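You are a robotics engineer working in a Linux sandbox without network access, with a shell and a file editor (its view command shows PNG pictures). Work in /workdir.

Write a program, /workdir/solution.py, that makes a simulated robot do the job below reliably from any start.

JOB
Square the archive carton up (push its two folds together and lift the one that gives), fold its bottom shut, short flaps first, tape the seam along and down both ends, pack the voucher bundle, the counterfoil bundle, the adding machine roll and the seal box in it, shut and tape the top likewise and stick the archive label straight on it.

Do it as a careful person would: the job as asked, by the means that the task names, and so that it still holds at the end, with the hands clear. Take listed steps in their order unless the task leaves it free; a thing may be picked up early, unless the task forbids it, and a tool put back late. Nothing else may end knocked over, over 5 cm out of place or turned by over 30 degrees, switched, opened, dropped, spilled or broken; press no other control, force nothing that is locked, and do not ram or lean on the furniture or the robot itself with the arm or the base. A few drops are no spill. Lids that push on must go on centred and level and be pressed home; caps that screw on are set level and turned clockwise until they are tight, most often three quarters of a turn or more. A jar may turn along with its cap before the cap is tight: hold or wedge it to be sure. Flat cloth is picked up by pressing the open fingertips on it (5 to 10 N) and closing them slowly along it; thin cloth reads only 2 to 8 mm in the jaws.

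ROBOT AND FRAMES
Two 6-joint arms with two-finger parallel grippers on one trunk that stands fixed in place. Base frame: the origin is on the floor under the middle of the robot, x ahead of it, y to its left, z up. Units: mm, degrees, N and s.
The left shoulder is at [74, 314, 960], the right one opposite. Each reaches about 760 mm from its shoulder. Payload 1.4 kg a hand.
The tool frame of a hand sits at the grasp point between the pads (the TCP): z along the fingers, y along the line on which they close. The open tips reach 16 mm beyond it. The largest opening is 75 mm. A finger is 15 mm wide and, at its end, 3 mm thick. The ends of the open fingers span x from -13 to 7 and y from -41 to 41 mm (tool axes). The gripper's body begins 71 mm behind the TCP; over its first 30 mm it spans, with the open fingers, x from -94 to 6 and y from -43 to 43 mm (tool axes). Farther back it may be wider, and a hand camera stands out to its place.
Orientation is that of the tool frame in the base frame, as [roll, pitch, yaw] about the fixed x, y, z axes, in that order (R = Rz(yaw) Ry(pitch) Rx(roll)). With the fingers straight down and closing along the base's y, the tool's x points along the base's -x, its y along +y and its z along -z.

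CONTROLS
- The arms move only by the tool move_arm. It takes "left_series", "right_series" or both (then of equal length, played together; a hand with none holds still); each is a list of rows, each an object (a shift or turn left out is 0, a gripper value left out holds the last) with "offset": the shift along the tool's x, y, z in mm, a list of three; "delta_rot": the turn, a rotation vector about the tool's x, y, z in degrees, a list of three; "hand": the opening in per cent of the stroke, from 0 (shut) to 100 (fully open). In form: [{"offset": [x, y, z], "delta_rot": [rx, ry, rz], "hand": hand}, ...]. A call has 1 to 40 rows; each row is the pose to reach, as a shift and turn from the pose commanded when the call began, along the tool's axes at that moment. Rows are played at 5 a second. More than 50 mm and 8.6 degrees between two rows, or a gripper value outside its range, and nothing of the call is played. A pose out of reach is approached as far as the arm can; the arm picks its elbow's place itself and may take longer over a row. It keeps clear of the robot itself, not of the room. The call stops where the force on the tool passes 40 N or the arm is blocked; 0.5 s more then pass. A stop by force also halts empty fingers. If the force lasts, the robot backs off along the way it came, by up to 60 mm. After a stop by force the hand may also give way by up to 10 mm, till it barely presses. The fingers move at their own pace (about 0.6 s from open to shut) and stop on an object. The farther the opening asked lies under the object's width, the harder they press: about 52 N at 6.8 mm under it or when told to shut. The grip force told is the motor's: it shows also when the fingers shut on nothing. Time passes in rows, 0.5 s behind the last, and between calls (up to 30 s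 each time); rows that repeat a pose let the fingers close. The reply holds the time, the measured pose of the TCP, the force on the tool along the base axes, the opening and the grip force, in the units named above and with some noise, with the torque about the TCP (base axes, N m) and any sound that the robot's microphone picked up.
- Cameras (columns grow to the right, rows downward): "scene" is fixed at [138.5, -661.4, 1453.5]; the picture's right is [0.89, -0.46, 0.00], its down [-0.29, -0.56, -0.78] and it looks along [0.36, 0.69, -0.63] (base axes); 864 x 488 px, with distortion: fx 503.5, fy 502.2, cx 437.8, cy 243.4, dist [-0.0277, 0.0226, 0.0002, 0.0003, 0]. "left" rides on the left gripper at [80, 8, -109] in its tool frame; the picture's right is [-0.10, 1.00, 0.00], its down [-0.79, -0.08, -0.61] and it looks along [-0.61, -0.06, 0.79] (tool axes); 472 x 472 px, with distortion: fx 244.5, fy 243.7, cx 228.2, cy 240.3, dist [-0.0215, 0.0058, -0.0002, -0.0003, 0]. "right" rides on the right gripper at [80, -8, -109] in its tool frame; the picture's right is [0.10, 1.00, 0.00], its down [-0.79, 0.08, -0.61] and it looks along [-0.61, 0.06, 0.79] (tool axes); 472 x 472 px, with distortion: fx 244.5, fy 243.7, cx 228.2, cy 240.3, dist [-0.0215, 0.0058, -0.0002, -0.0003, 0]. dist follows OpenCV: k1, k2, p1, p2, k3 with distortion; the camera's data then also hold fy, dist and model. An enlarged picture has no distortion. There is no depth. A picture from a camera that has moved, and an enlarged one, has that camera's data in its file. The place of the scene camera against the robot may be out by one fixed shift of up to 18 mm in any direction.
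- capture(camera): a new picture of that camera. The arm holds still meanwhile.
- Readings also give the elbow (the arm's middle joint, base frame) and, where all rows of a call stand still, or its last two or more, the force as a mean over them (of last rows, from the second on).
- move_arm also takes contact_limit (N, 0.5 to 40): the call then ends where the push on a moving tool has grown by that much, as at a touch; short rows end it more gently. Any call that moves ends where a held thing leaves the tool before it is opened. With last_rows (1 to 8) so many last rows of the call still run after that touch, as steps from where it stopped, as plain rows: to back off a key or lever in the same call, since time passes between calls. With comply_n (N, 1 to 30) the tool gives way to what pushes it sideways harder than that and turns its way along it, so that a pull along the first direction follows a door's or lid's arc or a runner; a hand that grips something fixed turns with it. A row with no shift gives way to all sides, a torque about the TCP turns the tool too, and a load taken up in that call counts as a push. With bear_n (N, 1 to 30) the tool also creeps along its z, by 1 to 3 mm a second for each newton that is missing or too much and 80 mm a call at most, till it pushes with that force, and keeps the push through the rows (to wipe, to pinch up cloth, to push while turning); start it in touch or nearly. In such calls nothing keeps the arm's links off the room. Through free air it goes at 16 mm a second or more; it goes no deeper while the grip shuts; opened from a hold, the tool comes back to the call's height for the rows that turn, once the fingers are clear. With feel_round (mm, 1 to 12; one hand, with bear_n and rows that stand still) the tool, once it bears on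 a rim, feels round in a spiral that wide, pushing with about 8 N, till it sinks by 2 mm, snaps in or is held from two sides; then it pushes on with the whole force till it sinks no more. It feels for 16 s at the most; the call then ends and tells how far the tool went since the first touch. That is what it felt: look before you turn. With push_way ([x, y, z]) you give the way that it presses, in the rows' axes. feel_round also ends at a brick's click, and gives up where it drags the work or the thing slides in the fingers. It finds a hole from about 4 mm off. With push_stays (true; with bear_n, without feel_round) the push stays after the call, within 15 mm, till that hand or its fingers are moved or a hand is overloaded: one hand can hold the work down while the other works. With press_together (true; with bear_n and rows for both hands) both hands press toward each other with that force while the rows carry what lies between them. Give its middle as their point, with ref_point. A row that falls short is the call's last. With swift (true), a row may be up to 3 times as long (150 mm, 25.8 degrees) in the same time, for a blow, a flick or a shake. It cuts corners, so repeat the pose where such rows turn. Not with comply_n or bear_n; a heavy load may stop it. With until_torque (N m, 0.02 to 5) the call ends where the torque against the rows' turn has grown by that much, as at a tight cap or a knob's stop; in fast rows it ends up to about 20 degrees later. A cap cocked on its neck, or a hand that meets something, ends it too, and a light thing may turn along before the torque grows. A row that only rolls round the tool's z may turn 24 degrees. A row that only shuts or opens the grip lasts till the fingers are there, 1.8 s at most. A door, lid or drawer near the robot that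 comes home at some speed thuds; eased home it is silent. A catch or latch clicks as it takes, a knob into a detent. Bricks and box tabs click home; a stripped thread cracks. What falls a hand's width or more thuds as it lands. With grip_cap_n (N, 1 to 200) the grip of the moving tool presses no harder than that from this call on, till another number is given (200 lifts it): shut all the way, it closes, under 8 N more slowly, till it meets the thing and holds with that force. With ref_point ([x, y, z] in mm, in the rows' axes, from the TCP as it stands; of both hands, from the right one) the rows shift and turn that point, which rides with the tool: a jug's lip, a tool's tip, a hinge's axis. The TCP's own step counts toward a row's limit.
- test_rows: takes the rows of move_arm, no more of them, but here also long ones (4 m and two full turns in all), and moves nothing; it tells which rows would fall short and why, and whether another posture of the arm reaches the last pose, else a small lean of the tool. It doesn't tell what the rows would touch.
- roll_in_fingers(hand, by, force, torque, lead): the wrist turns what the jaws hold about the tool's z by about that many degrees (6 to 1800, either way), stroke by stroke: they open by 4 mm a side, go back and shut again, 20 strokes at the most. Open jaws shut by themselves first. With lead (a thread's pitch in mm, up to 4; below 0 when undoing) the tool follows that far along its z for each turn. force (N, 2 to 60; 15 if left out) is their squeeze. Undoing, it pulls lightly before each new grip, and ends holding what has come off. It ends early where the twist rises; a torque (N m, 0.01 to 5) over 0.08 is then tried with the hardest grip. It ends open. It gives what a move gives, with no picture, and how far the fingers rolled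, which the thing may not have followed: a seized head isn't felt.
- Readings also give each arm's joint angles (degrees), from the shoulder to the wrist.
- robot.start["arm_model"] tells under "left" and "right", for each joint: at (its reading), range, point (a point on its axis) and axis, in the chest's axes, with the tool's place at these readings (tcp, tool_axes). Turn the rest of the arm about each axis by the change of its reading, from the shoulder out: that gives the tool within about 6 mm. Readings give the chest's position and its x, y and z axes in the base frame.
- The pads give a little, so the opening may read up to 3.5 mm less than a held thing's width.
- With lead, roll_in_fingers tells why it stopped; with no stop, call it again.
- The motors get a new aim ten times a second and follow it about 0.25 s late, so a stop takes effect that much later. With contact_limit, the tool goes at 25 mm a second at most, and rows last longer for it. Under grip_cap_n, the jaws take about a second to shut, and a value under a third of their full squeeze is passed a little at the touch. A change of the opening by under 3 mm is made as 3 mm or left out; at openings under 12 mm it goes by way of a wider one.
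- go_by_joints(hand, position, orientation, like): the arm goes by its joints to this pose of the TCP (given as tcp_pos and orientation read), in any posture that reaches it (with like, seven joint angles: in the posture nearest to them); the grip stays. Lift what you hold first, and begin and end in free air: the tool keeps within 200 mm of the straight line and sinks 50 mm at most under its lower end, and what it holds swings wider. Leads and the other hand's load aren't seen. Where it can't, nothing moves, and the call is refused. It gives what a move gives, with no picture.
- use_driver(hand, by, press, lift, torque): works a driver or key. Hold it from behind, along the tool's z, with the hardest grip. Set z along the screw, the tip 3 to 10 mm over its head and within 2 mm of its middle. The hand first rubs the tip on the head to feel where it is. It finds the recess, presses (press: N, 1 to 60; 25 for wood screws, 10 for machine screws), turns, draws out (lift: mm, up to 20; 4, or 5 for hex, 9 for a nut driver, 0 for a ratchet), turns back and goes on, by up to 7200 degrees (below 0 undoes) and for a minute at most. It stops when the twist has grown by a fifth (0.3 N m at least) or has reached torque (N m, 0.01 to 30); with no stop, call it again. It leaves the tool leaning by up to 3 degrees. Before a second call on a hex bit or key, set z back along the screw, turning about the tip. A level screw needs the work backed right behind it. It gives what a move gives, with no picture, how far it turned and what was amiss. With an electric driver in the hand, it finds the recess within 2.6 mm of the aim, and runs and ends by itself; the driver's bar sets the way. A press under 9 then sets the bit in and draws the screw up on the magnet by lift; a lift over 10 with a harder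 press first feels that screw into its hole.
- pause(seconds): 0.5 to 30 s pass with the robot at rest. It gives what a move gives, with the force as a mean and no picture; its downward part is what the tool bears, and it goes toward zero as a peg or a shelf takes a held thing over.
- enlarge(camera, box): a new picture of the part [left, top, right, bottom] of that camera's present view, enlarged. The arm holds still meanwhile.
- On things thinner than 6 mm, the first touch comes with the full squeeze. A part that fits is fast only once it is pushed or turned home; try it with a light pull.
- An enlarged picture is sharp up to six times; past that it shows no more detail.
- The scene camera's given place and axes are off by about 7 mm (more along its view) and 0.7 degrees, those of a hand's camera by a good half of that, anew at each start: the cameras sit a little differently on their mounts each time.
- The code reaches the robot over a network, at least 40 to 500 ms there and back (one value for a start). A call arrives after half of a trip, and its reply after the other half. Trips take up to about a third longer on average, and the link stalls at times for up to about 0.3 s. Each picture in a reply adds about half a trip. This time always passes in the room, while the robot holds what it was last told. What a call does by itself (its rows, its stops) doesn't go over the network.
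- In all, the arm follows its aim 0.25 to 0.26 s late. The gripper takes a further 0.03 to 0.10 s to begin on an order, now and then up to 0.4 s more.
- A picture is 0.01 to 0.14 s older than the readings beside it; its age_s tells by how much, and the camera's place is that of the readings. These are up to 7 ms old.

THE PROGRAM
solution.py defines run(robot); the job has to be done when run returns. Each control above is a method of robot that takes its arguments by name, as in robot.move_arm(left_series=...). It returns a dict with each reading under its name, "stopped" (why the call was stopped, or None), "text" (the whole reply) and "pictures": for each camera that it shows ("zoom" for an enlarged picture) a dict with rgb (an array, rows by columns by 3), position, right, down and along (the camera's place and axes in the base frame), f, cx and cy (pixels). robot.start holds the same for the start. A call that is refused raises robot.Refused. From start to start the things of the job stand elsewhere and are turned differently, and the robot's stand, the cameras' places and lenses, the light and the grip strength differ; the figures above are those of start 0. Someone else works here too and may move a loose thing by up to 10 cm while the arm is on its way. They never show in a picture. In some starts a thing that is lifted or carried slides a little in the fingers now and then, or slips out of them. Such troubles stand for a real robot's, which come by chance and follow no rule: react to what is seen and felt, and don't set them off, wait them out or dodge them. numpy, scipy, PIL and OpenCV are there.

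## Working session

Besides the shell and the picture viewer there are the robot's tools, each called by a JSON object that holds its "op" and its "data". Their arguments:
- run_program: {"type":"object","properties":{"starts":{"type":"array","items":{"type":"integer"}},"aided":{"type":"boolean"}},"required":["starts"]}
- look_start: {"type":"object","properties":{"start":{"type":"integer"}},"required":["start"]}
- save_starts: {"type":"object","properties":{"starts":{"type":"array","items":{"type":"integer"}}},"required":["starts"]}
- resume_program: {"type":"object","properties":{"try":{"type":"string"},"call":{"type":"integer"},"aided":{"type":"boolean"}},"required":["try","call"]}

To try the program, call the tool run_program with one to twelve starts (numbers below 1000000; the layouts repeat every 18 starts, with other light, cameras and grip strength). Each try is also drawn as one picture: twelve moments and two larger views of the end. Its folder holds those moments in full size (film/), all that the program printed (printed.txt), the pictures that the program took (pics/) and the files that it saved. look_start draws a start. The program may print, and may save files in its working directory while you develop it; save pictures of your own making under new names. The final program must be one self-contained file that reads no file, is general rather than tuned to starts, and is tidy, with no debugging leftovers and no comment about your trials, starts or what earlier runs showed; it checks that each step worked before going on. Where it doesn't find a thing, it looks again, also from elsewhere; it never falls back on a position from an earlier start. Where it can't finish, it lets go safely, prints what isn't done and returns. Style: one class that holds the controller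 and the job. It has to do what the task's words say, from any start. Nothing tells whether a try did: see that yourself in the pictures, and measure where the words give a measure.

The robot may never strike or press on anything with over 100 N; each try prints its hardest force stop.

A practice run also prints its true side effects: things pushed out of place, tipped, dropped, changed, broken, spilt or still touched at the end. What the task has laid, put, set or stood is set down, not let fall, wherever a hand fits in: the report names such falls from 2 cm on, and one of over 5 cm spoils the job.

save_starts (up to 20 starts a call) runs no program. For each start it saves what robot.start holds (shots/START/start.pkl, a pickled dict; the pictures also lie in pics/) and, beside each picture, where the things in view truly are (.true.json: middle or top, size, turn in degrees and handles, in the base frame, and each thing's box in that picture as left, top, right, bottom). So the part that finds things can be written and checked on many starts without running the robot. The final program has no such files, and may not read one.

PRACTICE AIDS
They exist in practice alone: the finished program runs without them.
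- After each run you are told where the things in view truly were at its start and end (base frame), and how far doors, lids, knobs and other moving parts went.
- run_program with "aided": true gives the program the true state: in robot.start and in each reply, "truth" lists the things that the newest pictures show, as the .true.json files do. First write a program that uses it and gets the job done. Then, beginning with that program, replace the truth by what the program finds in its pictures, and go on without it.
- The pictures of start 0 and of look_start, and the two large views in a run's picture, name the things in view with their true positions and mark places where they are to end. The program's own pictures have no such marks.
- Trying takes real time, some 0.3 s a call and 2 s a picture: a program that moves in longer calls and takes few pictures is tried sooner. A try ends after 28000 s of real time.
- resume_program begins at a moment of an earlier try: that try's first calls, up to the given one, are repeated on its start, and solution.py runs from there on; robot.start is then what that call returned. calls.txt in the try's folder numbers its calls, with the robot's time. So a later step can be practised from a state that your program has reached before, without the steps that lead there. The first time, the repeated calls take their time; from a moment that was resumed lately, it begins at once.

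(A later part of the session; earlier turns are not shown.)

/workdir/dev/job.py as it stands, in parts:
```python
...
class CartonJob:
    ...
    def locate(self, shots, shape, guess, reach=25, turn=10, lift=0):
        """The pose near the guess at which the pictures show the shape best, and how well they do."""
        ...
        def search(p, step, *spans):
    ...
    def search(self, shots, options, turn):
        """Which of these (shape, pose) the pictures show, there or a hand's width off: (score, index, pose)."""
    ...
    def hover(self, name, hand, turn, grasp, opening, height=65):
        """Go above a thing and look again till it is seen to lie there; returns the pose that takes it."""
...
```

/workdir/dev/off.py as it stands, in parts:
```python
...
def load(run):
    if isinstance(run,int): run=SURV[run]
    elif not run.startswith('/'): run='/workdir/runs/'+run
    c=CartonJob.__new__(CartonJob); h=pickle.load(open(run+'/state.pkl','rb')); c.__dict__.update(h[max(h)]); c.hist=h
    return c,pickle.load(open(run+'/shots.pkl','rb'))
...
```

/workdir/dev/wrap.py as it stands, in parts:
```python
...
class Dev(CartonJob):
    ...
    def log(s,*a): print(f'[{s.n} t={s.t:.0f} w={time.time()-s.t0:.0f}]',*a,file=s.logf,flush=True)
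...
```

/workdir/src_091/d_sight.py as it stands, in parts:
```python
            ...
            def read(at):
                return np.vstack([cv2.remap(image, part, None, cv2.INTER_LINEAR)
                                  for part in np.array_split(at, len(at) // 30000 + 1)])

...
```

```bash
cd /workdir; python - <<'E'
import glob,re
for d in sorted(glob.glob('runs/09[135]_start*')):
    try: L=open(d+'/log.txt').read().split('\n')
    except: continue
    out=[];on=False
    for i,l in enumerate(L):
        if 'push_folds:' in l:
            m=re.search(r'backW=(\d+)(\??)',L[i+1]); r=re.search(r'r p\[[^]]*\] lag\[([^]]*)\] F\[([^]]*)\]',l)
            out.append((m.group(1)+m.group(2) if m else '-', [int(float(x)) for x in r.group(1).split()][1] if r else None))
        if 'MARK stand_tube' in l: break
    f=[re.search(r'FOUND carton (\d) \[([^]]*)\]',l) for l in L[:i]]; f=[(m.group(1),round(float(m.group(2).split()[1]))) for m in f if m]
    print(d[5:],' '.join(f'{a}' for a,b in out[5:16]),'lag',out[11][1] if len(out)>11 else '',f[-2:])
E
```

```text
091_start75 178 165 162 159 145 114 97 97 80 56 45 lag 1 [('0', 69), ('0', 80)]
091_start77 178 163 161 159 144 114 95 95 79 62 45 lag -4 [('0', -34), ('0', -27)]
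091_start80 178 164 161 157 143 112 91 92 74 58 45 lag -11 [('0', -90), ('0', -80)]
091_start81 178 163 160 157 143 111 93 93 78 57 45 lag -8 [('0', 28), ('0', 34)]
091_start82 178 163 161 157 143 113 96 96 81 62 45 lag -1 [('0', 6), ('0', 18)]
091_start83 178 178 160 158 143 111 93 93 77 63 45 lag -8 [('0', 18), ('0', 24)]
091_start85 178 165 163 159 143 113 93 93 77 57 45 lag -7 [('0', -74), ('0', -65)]
091_start86 178 164 161 157 144 113 92 93 77 60 45 lag -10 [('0', -51), ('0', -37)]
091_start88 178 164 161 159 144 113 94 94 77 60 45 lag -6 [('0', -8), ('0', 0)]
091_start89 178 163 159 157 143 112 95 95 80 61 45 lag -3 [('0', 120), ('0', 135)]
093_start102 178 164 161 159 144 113 91 92 73 58 45 lag -10 [('0', -9), ('0', 16)]
093_start69 178 178 161 158 144 115 102 103 87 64 45 lag 11 [('0', 94), ('0', 108)]
093_start81 178 163 161 157 143 112 94 95 80 61 45 lag -4 [('0', 28), ('0', 34)]
093_start85 178 164 162 159 143 113 93 94 77 61 45 lag -5 [('0', -74), ('0', -66)]
093_start86 178 164 160 158 144 112 93 93 76 58 45 lag -9 [('0', -53), ('0', -42)]
093_start90 178 178 162 158 144 111 91 92 74 56 45 lag -11 [('0', 21), ('0', 46)]
093_start91 178 163 161 158 144 111 91 92 76 59 45 lag -12 [('0', -65), ('0', -57)]
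093_start92 178 166 164 161 145 113 92 92 73 57 45 lag -7 [('0', -10), ('0', 16)]
093_start94  lag  []
093_start96 178 165 161 157 143 111 93 94 76 58 45 lag -5 [('0', 84), ('0', 95)]
095_start110 178 165 163 160 145 113 93 93 74 57 45 lag -5 [('0', -15), ('0', 13)]
095_start112 178 177 162 160 146 117 103 160 160 160 160 lag 11 [('0', 125), ('0', 145)]
095_start123 178 163 159 157 144 115 100 101 87 67 45 lag 6 [('0', 99), ('0', 108)]
095_start132 178 164 160 157 143 110 91 91 75 56 45 lag -10 [('0', 82), ('0', 94)]
```

```bash
cd /workdir; grep FOUND runs/095_start123/log.txt | cut -c1-110 | awk 'NR<12||NR>28' | head -22; cat > /tmp/lab.py <<'E'
import sys; sys.path.insert(0,'/workdir/dev')
from off import *
for d in sorted(glob.glob('/workdir/runs/09[135]_start*')):
    try: c,shots=load(d)
    except Exception as e: continue
    L=open(d+'/log.txt').read()
    if 'MARK stick_label' not in L: continue
    n=int([l for l in L.split('\n') if 'MARK stick_label' in l][0][1:].split()[0])
    first=c.hist[n]['places']['label']
    S=[s for s in shots if s.n>n][:2]
    p,sc=c.locate(S,LABEL_SHAPE,first,24,10)
    p1,sc1=c.locate(S[:1],LABEL_SHAPE,first,24,10)
    p2,sc2=c.locate(S[:1],LABEL_SHAPE,p1,16,3,14)
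    print(d[14:],first[:3,3],'flat',(p-first)[:3,3],'%.2f'%sc,'lift',(p2-first)[:3,3],'%.2f'%sc2,'q',S[0].q['right'].round())
    del shots
E
python /tmp/lab.py
```

```text
[30 t=44 w=106] FOUND label 0 [ 432.8 -283.2  840. ] -0.7 err [-10.2   8.8] 0.3 age 0
[30 t=44 w=117] FOUND gun 0 [ 579.  -355.8  791. ] -90.2 err [-10.    9.2] 0.8 age 3
[30 t=44 w=135] FOUND voucher bundle 0 [455.5 330.4 762. ] -92.6 err [-13.5   4.4] 0.4 age 0
[30 t=44 w=151] FOUND counterfoil bundle 0 [650.6 320.7 762. ] 86.8 err [-15.4   4.7] -0.2 age 0
[30 t=44 w=169] FOUND adding machine roll 0 [556.5 370.  762. ] 0.0 err [-13.5   5. ] 3.0 age 0
[30 t=44 w=200] FOUND seal box 0 [551.7 281.3 762. ] -3.2 err [-13.3   4.3] -0.2 age 0
[30 t=44 w=208] FOUND carton 0 [484.4  99.7 750. ] 19.1 err [-15.5   5. ] 0.1 age 30
[34 t=79 w=238] FOUND carton 0 [484.3 100.1 750. ] 19.3 err [-15.1   5.5] 0.3 age 0
[46 t=98 w=265] FOUND carton 0 [462.4  96.8 750. ] 7.6 err [-14.7   5.1] 0.6 age 0
[58 t=116 w=289] FOUND carton 0 [456.5  98.7 750. ] 2.9 err [-13.9   5.9] 0.9 age 0
[81 t=164 w=363] FOUND carton 0 [455.6 108.4 827. ] 0.3 err [-10.4  10.4] 0.3 age 0
[305 t=604 w=1014] FOUND carton 0 [451.2 -30.7 797.3] -0.7 err [-11.9   1.6] 1.3 age 0
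[315 t=623 w=1038] FOUND carton 0 [450.9 -30.  797.3] -1.4 err [-12.2   2.4] 0.6 age 0
[346 t=677 w=1128] FOUND carton 0 [451.5 -32.6 797.3] -1.4 err [-10.5  -0.3] 0.6 age 0
[356 t=700 w=1155] FOUND carton 0 [458.5 -30.9 797.3] 56.0 err [-7.9  1.3] 1.0 age 0
[359 t=707 w=1162] FOUND gun 0 [ 580.9 -356.8  791. ] -90.9 err [-5.1  9.2] 0.1 age 0
[420 t=809 w=1365] FOUND carton 0 [453.4 -24.3 797.3] 54.6 err [-10.9   2.2] 0.6 age 0
[430 t=830 w=1392] FOUND carton 0 [459.9 -32.6 797.3] -1.5 err [-11.2   0.7] 0.5 age 0
[433 t=838 w=1400] FOUND label 0 [ 425.  -281.6  840. ] -0.2 err [-18.   10.4] 0.8 age 0
[447 t=861 w=1419] FOUND label 0 [ 424.6 -282.   840. ] 0.8 err [-18.4  10. ] 1.8 age 0
[461 t=884 w=1440] FOUND label 0 [ 424.2 -282.4  840. ] 1.2 err [-18.8   9.6] 2.2 age 0
[475 t=907 w=1462] FOUND label 0 [ 423.9 -282.4  840. ] 1.2 err [-19.1   9.6] 2.2 age 0
091_start75 [ 355.9 -317.2  840. ] flat [ 1.1 -1.9  0. ] 0.81 lift [ 0.8 -1.9  1.5] 0.78 q [-43. -30. 168.  12.  53.  51.]
091_start77 [ 399.1 -423.6  840. ] flat [ 0.4 -0.4  0. ] 0.82 lift [ 1.9 -0.7 -0.4] 0.76 q [-54.  -5. 152.   2.  53.  44.]
091_start80 [ 398.5 -487.2  840. ] flat [-1.2 -4.6  0. ] 0.80 lift [ 1.9 -6.3 -3. ] 0.76 q [-60.   8. 136.  14.  53.  32.]
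091_start82 [ 382.1 -397.6  840. ] flat [ 0.8 -3.   0. ] 0.79 lift [ 1.9 -3.   0. ] 0.74 q [-53. -16. 159.   2.  55.  47.]
091_start83 [ 391.8 -371.5  840. ] flat [-0.3 -1.5  0. ] 0.80 lift [ 1.2 -2.6 -1.1] 0.74 q [-44. -18. 162.   1.  60.  56.]
091_start88 [ 408.9 -395.9  840. ] flat [ 0.  -1.9  0. ] 0.83 lift [ 3.  -2.6 -1.1] 0.78 q [-45. -10. 157.  -2.  60.  58.]
091_start89 [ 388.8 -282.9  840. ] flat [-0.7 -0.4  0. ] 0.83 lift [ 0.4 -0.4 -0.4] 0.79 q [-15. -35. 171.  -1.  79.  83.]
093_start102 [ 412.3 -398.   840. ] flat [-0.4 -1.5  0. ] 0.84 lift [-0.  -2.2  0. ] 0.79 q [-45. -10. 156.  -2.  60.  57.]
093_start69 [ 434.1 -286.3  840. ] flat [-0.8  0.4  0. ] 0.74 lift [ 1.6 -1.6 -4.5] 0.76 q [-10. -23. 166. -10.  83.  77.]
093_start81 [ 404.9 -350.4  840. ] flat [-1.1 -0.7  0. ] 0.82 lift [ 0.4 -1.5 -1.5] 0.77 q [-34. -24. 165.  -3.  66.  61.]
093_start85 [ 361.3 -471.   840. ] flat [ 0.4 -0.8  0. ] 0.78 lift [ 2.2 -1.2 -0.8] 0.72 q [-66.  -3. 147.  13.  49.  31.]
093_start86 [ 346.5 -437.6  840. ] flat [-0.3 -1.1  0. ] 0.81 lift [-0.  -0.7 -0.4] 0.76 q [-66.  -8. 151.  17.  50.  33.]
093_start90 [ 412.6 -369.4  840. ] flat [ 0.  -1.5  0. ] 0.77 lift [ 0.4 -3.4 -0.4] 0.79 q [-38. -15. 161.  -1.  64.  58.]
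093_start91 [ 389.1 -449.6  840. ] flat [-1.  -1.2  0. ] 0.78 lift [-1.  -2.3 -1.9] 0.77 q [-58.  -1. 145.   8.  53.  36.]
093_start96 [ 412.8 -298.4  840. ] flat [-2.6  0.8  0. ] 0.82 lift [ 1.1 -0.7 -3. ] 0.79 q [-16. -30. 169.  -4.  79.  78.]
095_start123 [ 432.8 -283.2  840. ] flat [-7.9  1.6  0. ] 0.67 lift [ 0.5 -1.1 -5.6] 0.80 q [-10. -23. 165.  -8.  83.  76.]
```

```bash
cd /workdir
python - <<'E'
import json,glob,cv2,numpy as np
ims=[]
for f in sorted(glob.glob('runs/094_start110/pics/*_zoom.json')):
    n=int(f.split('/')[-1][:3])
    if not 95<n<345: continue
    j=json.load(open(f)); im=cv2.imread(f[:-4]+'png')
    R=np.c_[j['right'],j['down'],j['along']]; P=np.array(j['position'])
    x,y=np.meshgrid(np.arange(250,700,2.),np.arange(330,-250,-2.))
    L=(np.stack([x,y,0*x+750],-1)-P)@R
    u=(j['cx']+j['f']*L[...,0]/L[...,2]).astype('f4'); v=(j['cy']+j['f']*L[...,1]/L[...,2]).astype('f4')
    r=cv2.remap(im,u,v,cv2.INTER_LINEAR)
    for yy in (-143,): cv2.line(r,(0,(330-yy)//2),(225,(330-yy)//2),(0,255,0),1)
    cv2.putText(r,str(n),(3,15),0,.5,(0,255,255),1); ims.append(r)
while len(ims)%7: ims.append(ims[0]*0)
cv2.imwrite('sheet.png',np.vstack([np.hstack(ims[i:i+7]) for i in range(0,len(ims),7)]))
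E
```

```text
(no output)
```

View /workdir/sheet.png

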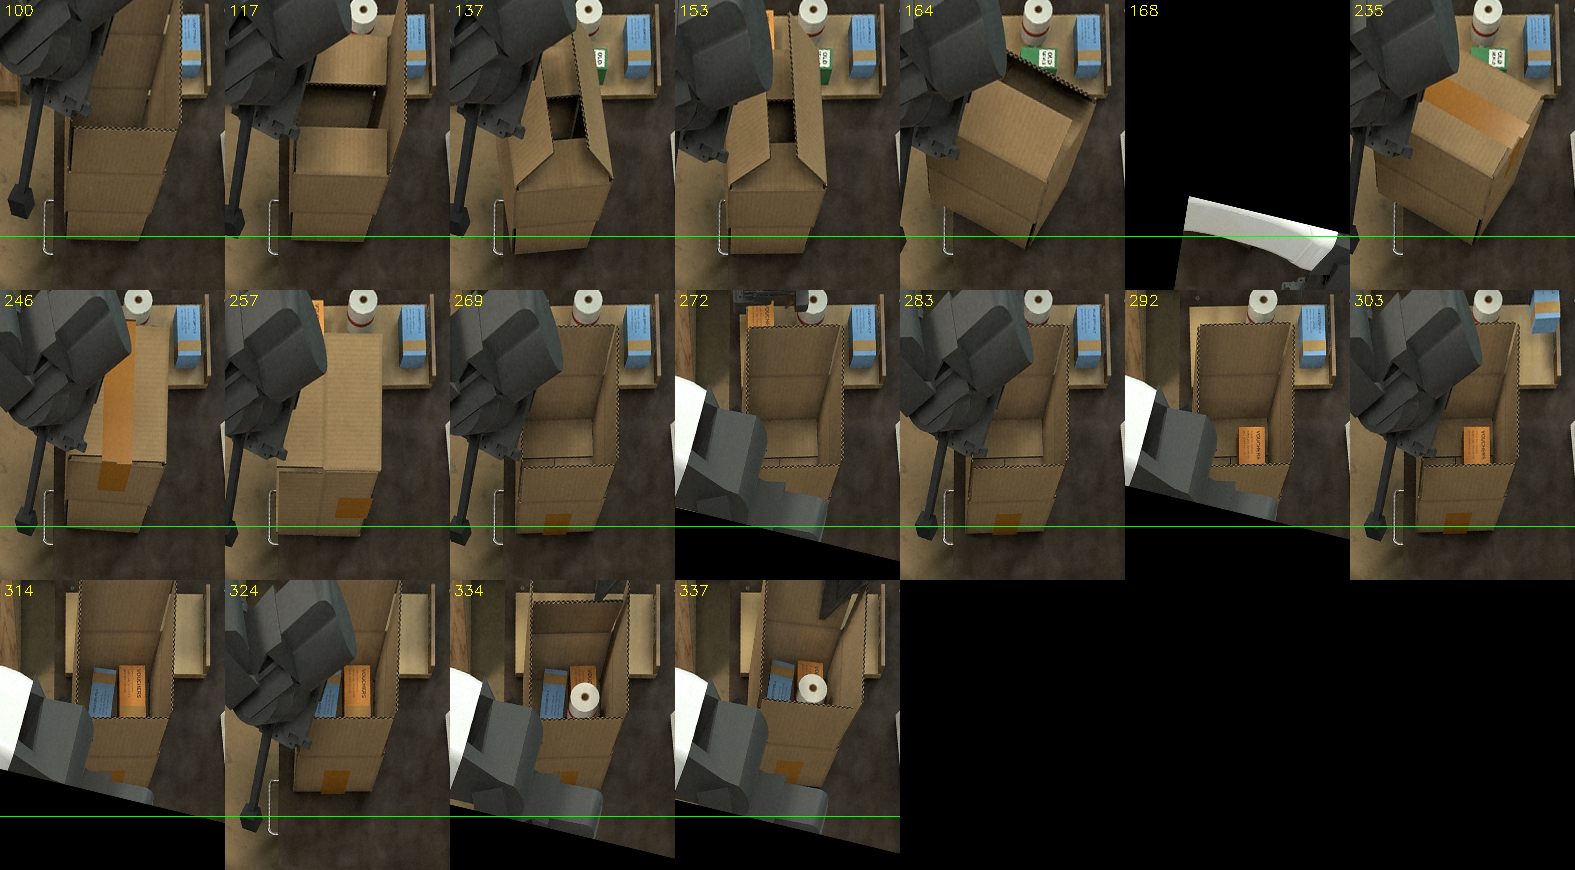

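```bash
cd /workdir; wc -l src/*.py; cat src/a_head.py src/a_shapes.py
```

```text
  192 src/a_head.py
  101 src/a_shapes.py
  420 src/b_motion.py
  113 src/c_calibration.py
  155 src/d_sight.py
  205 src/e_erect.py
  198 src/f_fold.py
  200 src/g_tape.py
    3 src/z_tail.py
 1587 total
"""Erect, pack, tape and label the archive carton with two soft arms.

Units are mm, degrees and N. A pose is a 4 x 4 matrix in the base frame. The carton's frame
is level and lies at its middle, with y along its length.
"""
import itertools
from collections import namedtuple
from contextlib import suppress
from types import SimpleNamespace

import cv2
import numpy as np
from scipy.ndimage import map_coordinates
from scipy.spatial.distance import cdist
from scipy.spatial.transform import Rotation

HANDS = ('left', 'right')
SIDE = {'left': 1, 'right': -1}
OTHER = {'left': 'right', 'right': 'left'}
SHUT = dict.fromkeys(HANDS, 0)
FREE = dict.fromkeys(HANDS, (0, 0, 0))
TIP = (0, 0, 14)

# Arm: degrees per N m that the servos give and that the links bend unseen by the readings; the gears' play.
GIVE = np.degrees(1 / np.array([80, 80, 80, 12, 10.5, 10]))
FLEX = np.array([0, .055, .05, .3, .5, 0])
PLAY = np.array([0, 0, 0, .18, .14, 0])
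# The arm is unsteady with its elbow straighter than this.
LEAST_ELBOW = 32
POSTURES = ([0, 40, 90, 0, 90, 0], [0, 40, 90, 0, 90, 90], [0, 40, 90, 0, 90, -90],
            [0, 60, 60, -40, 30, 0], [0, 60, 60, -40, 150, 0])
PARKED = np.array([-15., 10, 100, 65, 90, 0])
# Postures from which either arm sees the desk.
SURVEY = ([41, -14, 87, 79, 117, 90], [-42, 39, 85, 84, 28, 90], [-53, 19, 109, 81, 27, 58],
          [64, -18, 131, 76, 154, -42], [-7, 9, 148, -65, 55, -53], [-54, -23, 104, 68, 26, -90],
          [-20, 20, 103, 79, 35, -111], [5, 20, 95, 62, 90, 0])
# Balls (x, y, z, radius) that fill a finger and the gripper's body, in the tool frame.
FINGER = np.array([[2, 0, 11, 4], [0, 0, -2, 7], [-2, 0, -18, 9], [-20, 0, -16, 7], [-4, 0, -38, 11],
                   [-26, 0, -38, 11], [-46, 0, -38, 9], [-70, 0, -54, 11]], float)
PALM = np.array([[x, y, -77, 17] for x in (-77, -43, -9) for y in (-28, 0, 28)]
                + [[-44, 0, z, 30] for z in (-110, -140, -170)] + [[-44, y, -108, 12] for y in (-38, 38)]
                + [[84, 0, -116, 20], [55, 0, -116, 10], [30, 0, -118, 10], [5, 0, -120, 10]], float)
# What a hand holds, in the tool frame: balls that fill it, its weight and where that acts, and its working point.
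# It was taken at the pose rest.
Load = namedtuple('Load', 'name balls weight middle contact rest')
NO_LOAD = Load(None, np.zeros((0, 4)), 0, (0, 0, 0), (0, 0, 12), None)

DESK, BOARD = 750, 762
# Heights of the carton's middle: lying, standing on its open flaps, and standing on its shut bottom.
LYING, ON_FLAPS, UPRIGHT = DESK + 77, DESK + 121.3, DESK + 47.3
LID = 47.3
# An end of the carton: how far its (short, long) flaps are folded.
OPEN, HALF_FOLDED, FOLDED, TAPED = (0, 0), (90, 0), (90, 50), (90, 90)
# Colours as parts of the leaflet's white.
WHITE, TAN, TAPE, RED = (1.15, 1.19, 1.24), (.86, .74, .57), (.86, .6, .26), (.9, .31, .28)
GOODS = {'voucher bundle': ((112, 50, 28), (1.08, .78, .45)), 'counterfoil bundle': ((96, 44, 24), (.72, .86, 1.02)),
         'adding machine roll': ((53, 53, 38), WHITE), 'seal box': ((70, 40, 30), (.48, .77, .55))}
# Their places in the carton (x, y, height over its floor), and how the hand leans to set them there.
BERTHS = dict(zip(GOODS, ((33, 5, 0, 10), (-25, 5, 0, -6), (31, 12, 28, 8), (-25, 8, 24, -5))))


def vec(*values):
    return np.array(values, float)


def unit(v):
    v = np.asarray(v, float)
    return v / np.linalg.norm(v, axis=-1, keepdims=True)


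def cross(a, b):
    return vec(a[1] * b[2] - a[2] * b[1], a[2] * b[0] - a[0] * b[2], a[0] * b[1] - a[1] * b[0])


def sin(degrees):
    return np.sin(np.radians(degrees))


def cos(degrees):
    return np.cos(np.radians(degrees))


def rot(x=0., y=0., z=0.):
    """The rotation matrix of a rotation vector."""
    return cv2.Rodrigues(np.radians(vec(x, y, z)))[0]


def rotvec(matrix):
    v = vec(matrix[2, 1] - matrix[1, 2], matrix[0, 2] - matrix[2, 0], matrix[1, 0] - matrix[0, 1]) / 2
    sine, cosine = np.linalg.norm(v), (np.trace(matrix) - 1) / 2
    if cosine < -.99:
        return Rotation.from_matrix(matrix).as_rotvec(degrees=True)
    return np.degrees(v * (np.arctan2(sine, cosine) / sine if sine > 1e-12 else 1))


def pose(rotation, position=(0, 0, 0), point=None):
    """The pose with this rotation whose own point (else its origin) lies at position."""
    result = np.eye(4)
    result[:3, :3], result[:3, 3] = rotation, position
    if point is not None:
        result[:3, 3] -= rotation @ vec(*point)
    return result


def frame(x=0., y=0., z=0., yaw=0.):
    return pose(rot(z=yaw), (x, y, z))


def nudge(six):
    return pose(rot(*six[:3]), six[3:6])


def inverse(p):
    return pose(p[:3, :3].T, -p[:3, 3] @ p[:3, :3])


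def apply(p, points):
    return np.asarray(points, float) @ p[:3, :3].T + p[:3, 3]


def yaw_of(p):
    return np.degrees(np.arctan2(p[1, 0], p[0, 0]))


def shifted(p, x=0., y=0., z=0.):
    return frame(x, y, z) @ p


def backed(p, distance):
    """A tool pose drawn back along its fingers."""
    return p @ frame(z=-distance)


def turned(p, vector):
    """A pose turned about its own origin by a rotation vector in base axes."""
    return pose(rot(*vector) @ p[:3, :3], p[:3, 3])


def blend(a, b, t):
    turn = rot(*rotvec(a[:3, :3].T @ b[:3, :3]) * t)
    return pose(a[:3, :3] @ turn, a[:3, 3] * (1 - t) + b[:3, 3] * t)


def apart(a, b):
    """The distance and the angle between two poses."""
    return vec(np.linalg.norm(a[:3, 3] - b[:3, 3]), np.linalg.norm(rotvec(a[:3, :3].T @ b[:3, :3])))


def facing(z, x):
    """The rotation with this z axis whose x axis is as near to x as can be."""
    z, x = unit(z), vec(*x)
    x = unit(x - z * (x @ z))
    return np.c_[x, cross(z, x), z]


def leaning(heading, lean, roll=0.):
    """Fingers that point down and, by the angle lean, toward heading; unrolled, the camera is below."""
    return rot(z=heading) @ rot(y=-lean) @ np.diag([-1., 1, -1]) @ rot(z=roll)


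def both(function):
    return {hand: function(hand) for hand in HANDS}


def project(shot, points):
    """The pixels at which a picture shows points."""
    local = (np.asarray(points, float) - shot.pose[:3, 3]) @ shot.pose[:3, :3]
    depth = np.maximum(local[..., 2], 1e-3)
    x, y = np.clip(local[..., 0] / depth, -3, 3), np.clip(local[..., 1] / depth, -3, 3)
    k1, k2, p1, p2 = shot.dist[:4]
    r = x * x + y * y
    gain = 1 + k1 * r + k2 * r * r
    return np.stack([shot.lens[0, 2] + shot.lens[0, 0] * (x * gain + 2 * p1 * x * y + p2 * (r + 2 * x * x)),
                     shot.lens[1, 2] + shot.lens[1, 1] * (y * gain + p1 * (r + 2 * y * y) + 2 * p2 * x * y)], -1)


def rectify(shot, image, plane, size, step):
    """An image of a picture as it looks on the xy plane of a pose, at step mm a pixel."""
    u, v = np.meshgrid(np.arange(0, size[0], step), np.arange(0, size[1], step))
    pixels = project(shot, apply(plane, np.stack([u, v, 0 * u], -1))).astype(np.float32)
    return cv2.remap(image, pixels[..., 0], pixels[..., 1], cv2.INTER_LINEAR)


def least_squares(errors, x, prior, sigma, scale, rounds):
    """Robust Gauss-Newton fit of errors(x), drawn toward a prior; also the errors that are left."""
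    x, sigma = np.array(x, float), np.asarray(sigma, float)
    for _ in range(rounds):
        error = errors(x)
        slope = np.array([(errors(x + step) - error) / 1e-3 for step in 1e-3 * np.eye(len(x))])
        weighted = slope / (1 + (error / scale) ** 2)
        x -= np.linalg.solve(weighted @ slope.T + np.diag(sigma ** -2.), weighted @ error + (x - prior) / sigma ** 2)
    return x, errors(x)


def slab(x, y, z):
    """A level rectangle over these ranges of x and y."""
    return vec((x[0], y[0], z), (x[1], y[0], z), (x[1], y[1], z), (x[0], y[1], z))


def upright(x, half_width, low, high):
    """An upright rectangle that faces along x."""
    return vec((x, -half_width, low), (x, half_width, low), (x, half_width, high), (x, -half_width, high))


def disc(x, y, z, radius):
    angles = np.arange(0, 360, 22.5)
    return np.c_[x + radius * cos(angles), y + radius * sin(angles), 0 * angles + z]


def prism(top, height, colour):
    """The faces of a solid, each with its colour; only the top's is known."""
    bottom = top - (0, 0, height)
    return [(top, colour)] + [(vec(top[i - 1], top[i], bottom[i], bottom[i - 1]), None) for i in range(len(top))]


def good_shape(size, colour):
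    x, y, z = size
    return prism(disc(0, 0, z, x / 2) if x == y else slab((-x / 2, x / 2), (-y / 2, y / 2), z), z, colour)


def tube_shape(top=OPEN, bottom=OPEN):
    """The carton about its middle, with its (short, long) flaps folded by so many degrees at either end."""
    faces = []
    for yaw, half_width, out, hinge, kind in ((0, 113, 78, 45, 1), (90, 78, 113, 42, 0),
                                              (180, 113, 78, 45, 1), (270, 78, 113, 42, 0)):
        high, low = (LID if end == TAPED else hinge + 76 * (end[kind] == 0) for end in (top, bottom))
        parts = [(upright(out, half_width, -low, high), TAN)]
        for up, end in ((1, top), (-1, bottom)):
            angle, edge = end[kind], vec(0, half_width - 4, 0)
            root = vec(out - 1.5 * sin(angle), 0, up * (hinge + 2 * sin(angle)))
            tip = root + 76 * vec(-sin(angle), 0, up * cos(angle))
            if end != TAPED:
                parts += [(vec(root - edge, root + edge, tip + edge, tip - edge), TAN)] * (angle > 0)
            elif kind:
                parts += [(slab((24, out), (-113, 113), up * LID), TAN)]
            else:
                parts += [(upright(out, 24, -up * 10, up * LID), TAPE)]
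                parts += [(slab((-out, out), (-24, 24), up * LID), TAPE)] * (yaw == 90)
        faces += [(part @ rot(z=yaw).T, colour) for part, colour in parts]
    return faces


def placed(shape, p):
    return [(apply(p, face), colour) for face, colour in shape]


def corners(shape):
    return np.vstack([face for face, _ in shape])


def lying(shape):
    """A shape laid down with its top toward the robot."""
    return placed(shape, pose(rot(y=-90)))


# The leaflet leans back, about here, behind the place of work.
LEAFLET = pose(facing((-cos(31), 0, sin(31)), (0, -1, 0)), (735, -80, 883))
LEAFLET_SHAPE = [(slab((-210, 210), (-151, 151), 0), (1, 1, 1))]
FLAT_SHAPE = [(slab(x, y, z), TAN) for x, y, z in (
    ((-45, 45), (-260, -40), 12), ((-121, -45), (-258, -42), 12), ((45, 121), (-258, -42), 12),
    ((-42, 42), (-40, 110), 9), ((-118, -42), (-38, 108), 9), ((42, 118), (-38, 108), 9),
    ((-121, 121), (-108, 108), 2), ((-118, 118), (-258, -112), 3))]
LABEL_SHAPE = [(slab((-57, 57), (-38, 38), 0), WHITE)]
# The leaflet shows the label on one of the long flaps.
LABEL_SEAT = frame(37, 0, LID)
GUN_SHAPE = [(disc(-105.5, 58.5, 24, 36.5), RED), (disc(-105.5, 58.5, 23.5, 54), None),
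             *prism(slab((-291, -170), (21, 41), 14), 30, RED)]
GUN_BALLS = vec((0, 0, -12, 16), (0, 0, 12, 16), (-12, 24, 0, 14), (-105, 57, 0, 54), (-240, 32, 0, 22),
                (-280, 32, 0, 25), (-50, 20, 0, 26))
GUN_GRASP = pose(facing((0, 0, -1), (1, 0, 0)), (-193, 32, 4))
FINGER_EDGES = np.vstack([np.linspace(vec(*a) * (1, side, 1), vec(*b) * (1, side, 1), 40) for side in (1, -1)
                          for a, b in (((7, 3, 15), (7, 20, -60)), ((-2, 3, 14), (-57, 12, -40)))])


def samples(shape, eye, spacing):
    """Points that the eye sees on the shape's edges, with their directions, and on its faces, with their colours."""
    edges, spots = [], []
    for face, colour in shape:
        for a, b in zip(face, np.roll(face, 1, axis=0)):
            count = max(1, round(np.linalg.norm(b - a) / spacing))
            edges += [[*a + (b - a) * (i + .5) / count, *unit(b - a)] for i in range(count)]
        if colour is not None:
            spots += [[*face.mean(0) + part * (corner - face.mean(0)), *colour]
                      for corner in face[::len(face) // 4] for part in (.45, .8)]
    points = np.array(edges + spots)
    seen, sights = np.ones(len(points), bool), points[:, :3] - eye
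    for face, _ in shape:
        normal = unit(cross(face[1] - face[0], face[2] - face[1]))
        depth = (face[0] - eye) @ normal / (sights @ normal + 1e-9)
        inward = unit(np.cross(normal, np.roll(face, -1, axis=0) - face))
        inside = ((eye + sights * depth[:, None]) @ inward.T - (face * inward).sum(1)).min(1) > 0
        seen &= ~(inside & ((1 - depth) * abs(sights @ normal) > 1.8))
    return points[:len(edges)][seen[:len(edges)]], points[len(edges):][seen[len(edges):]]
```

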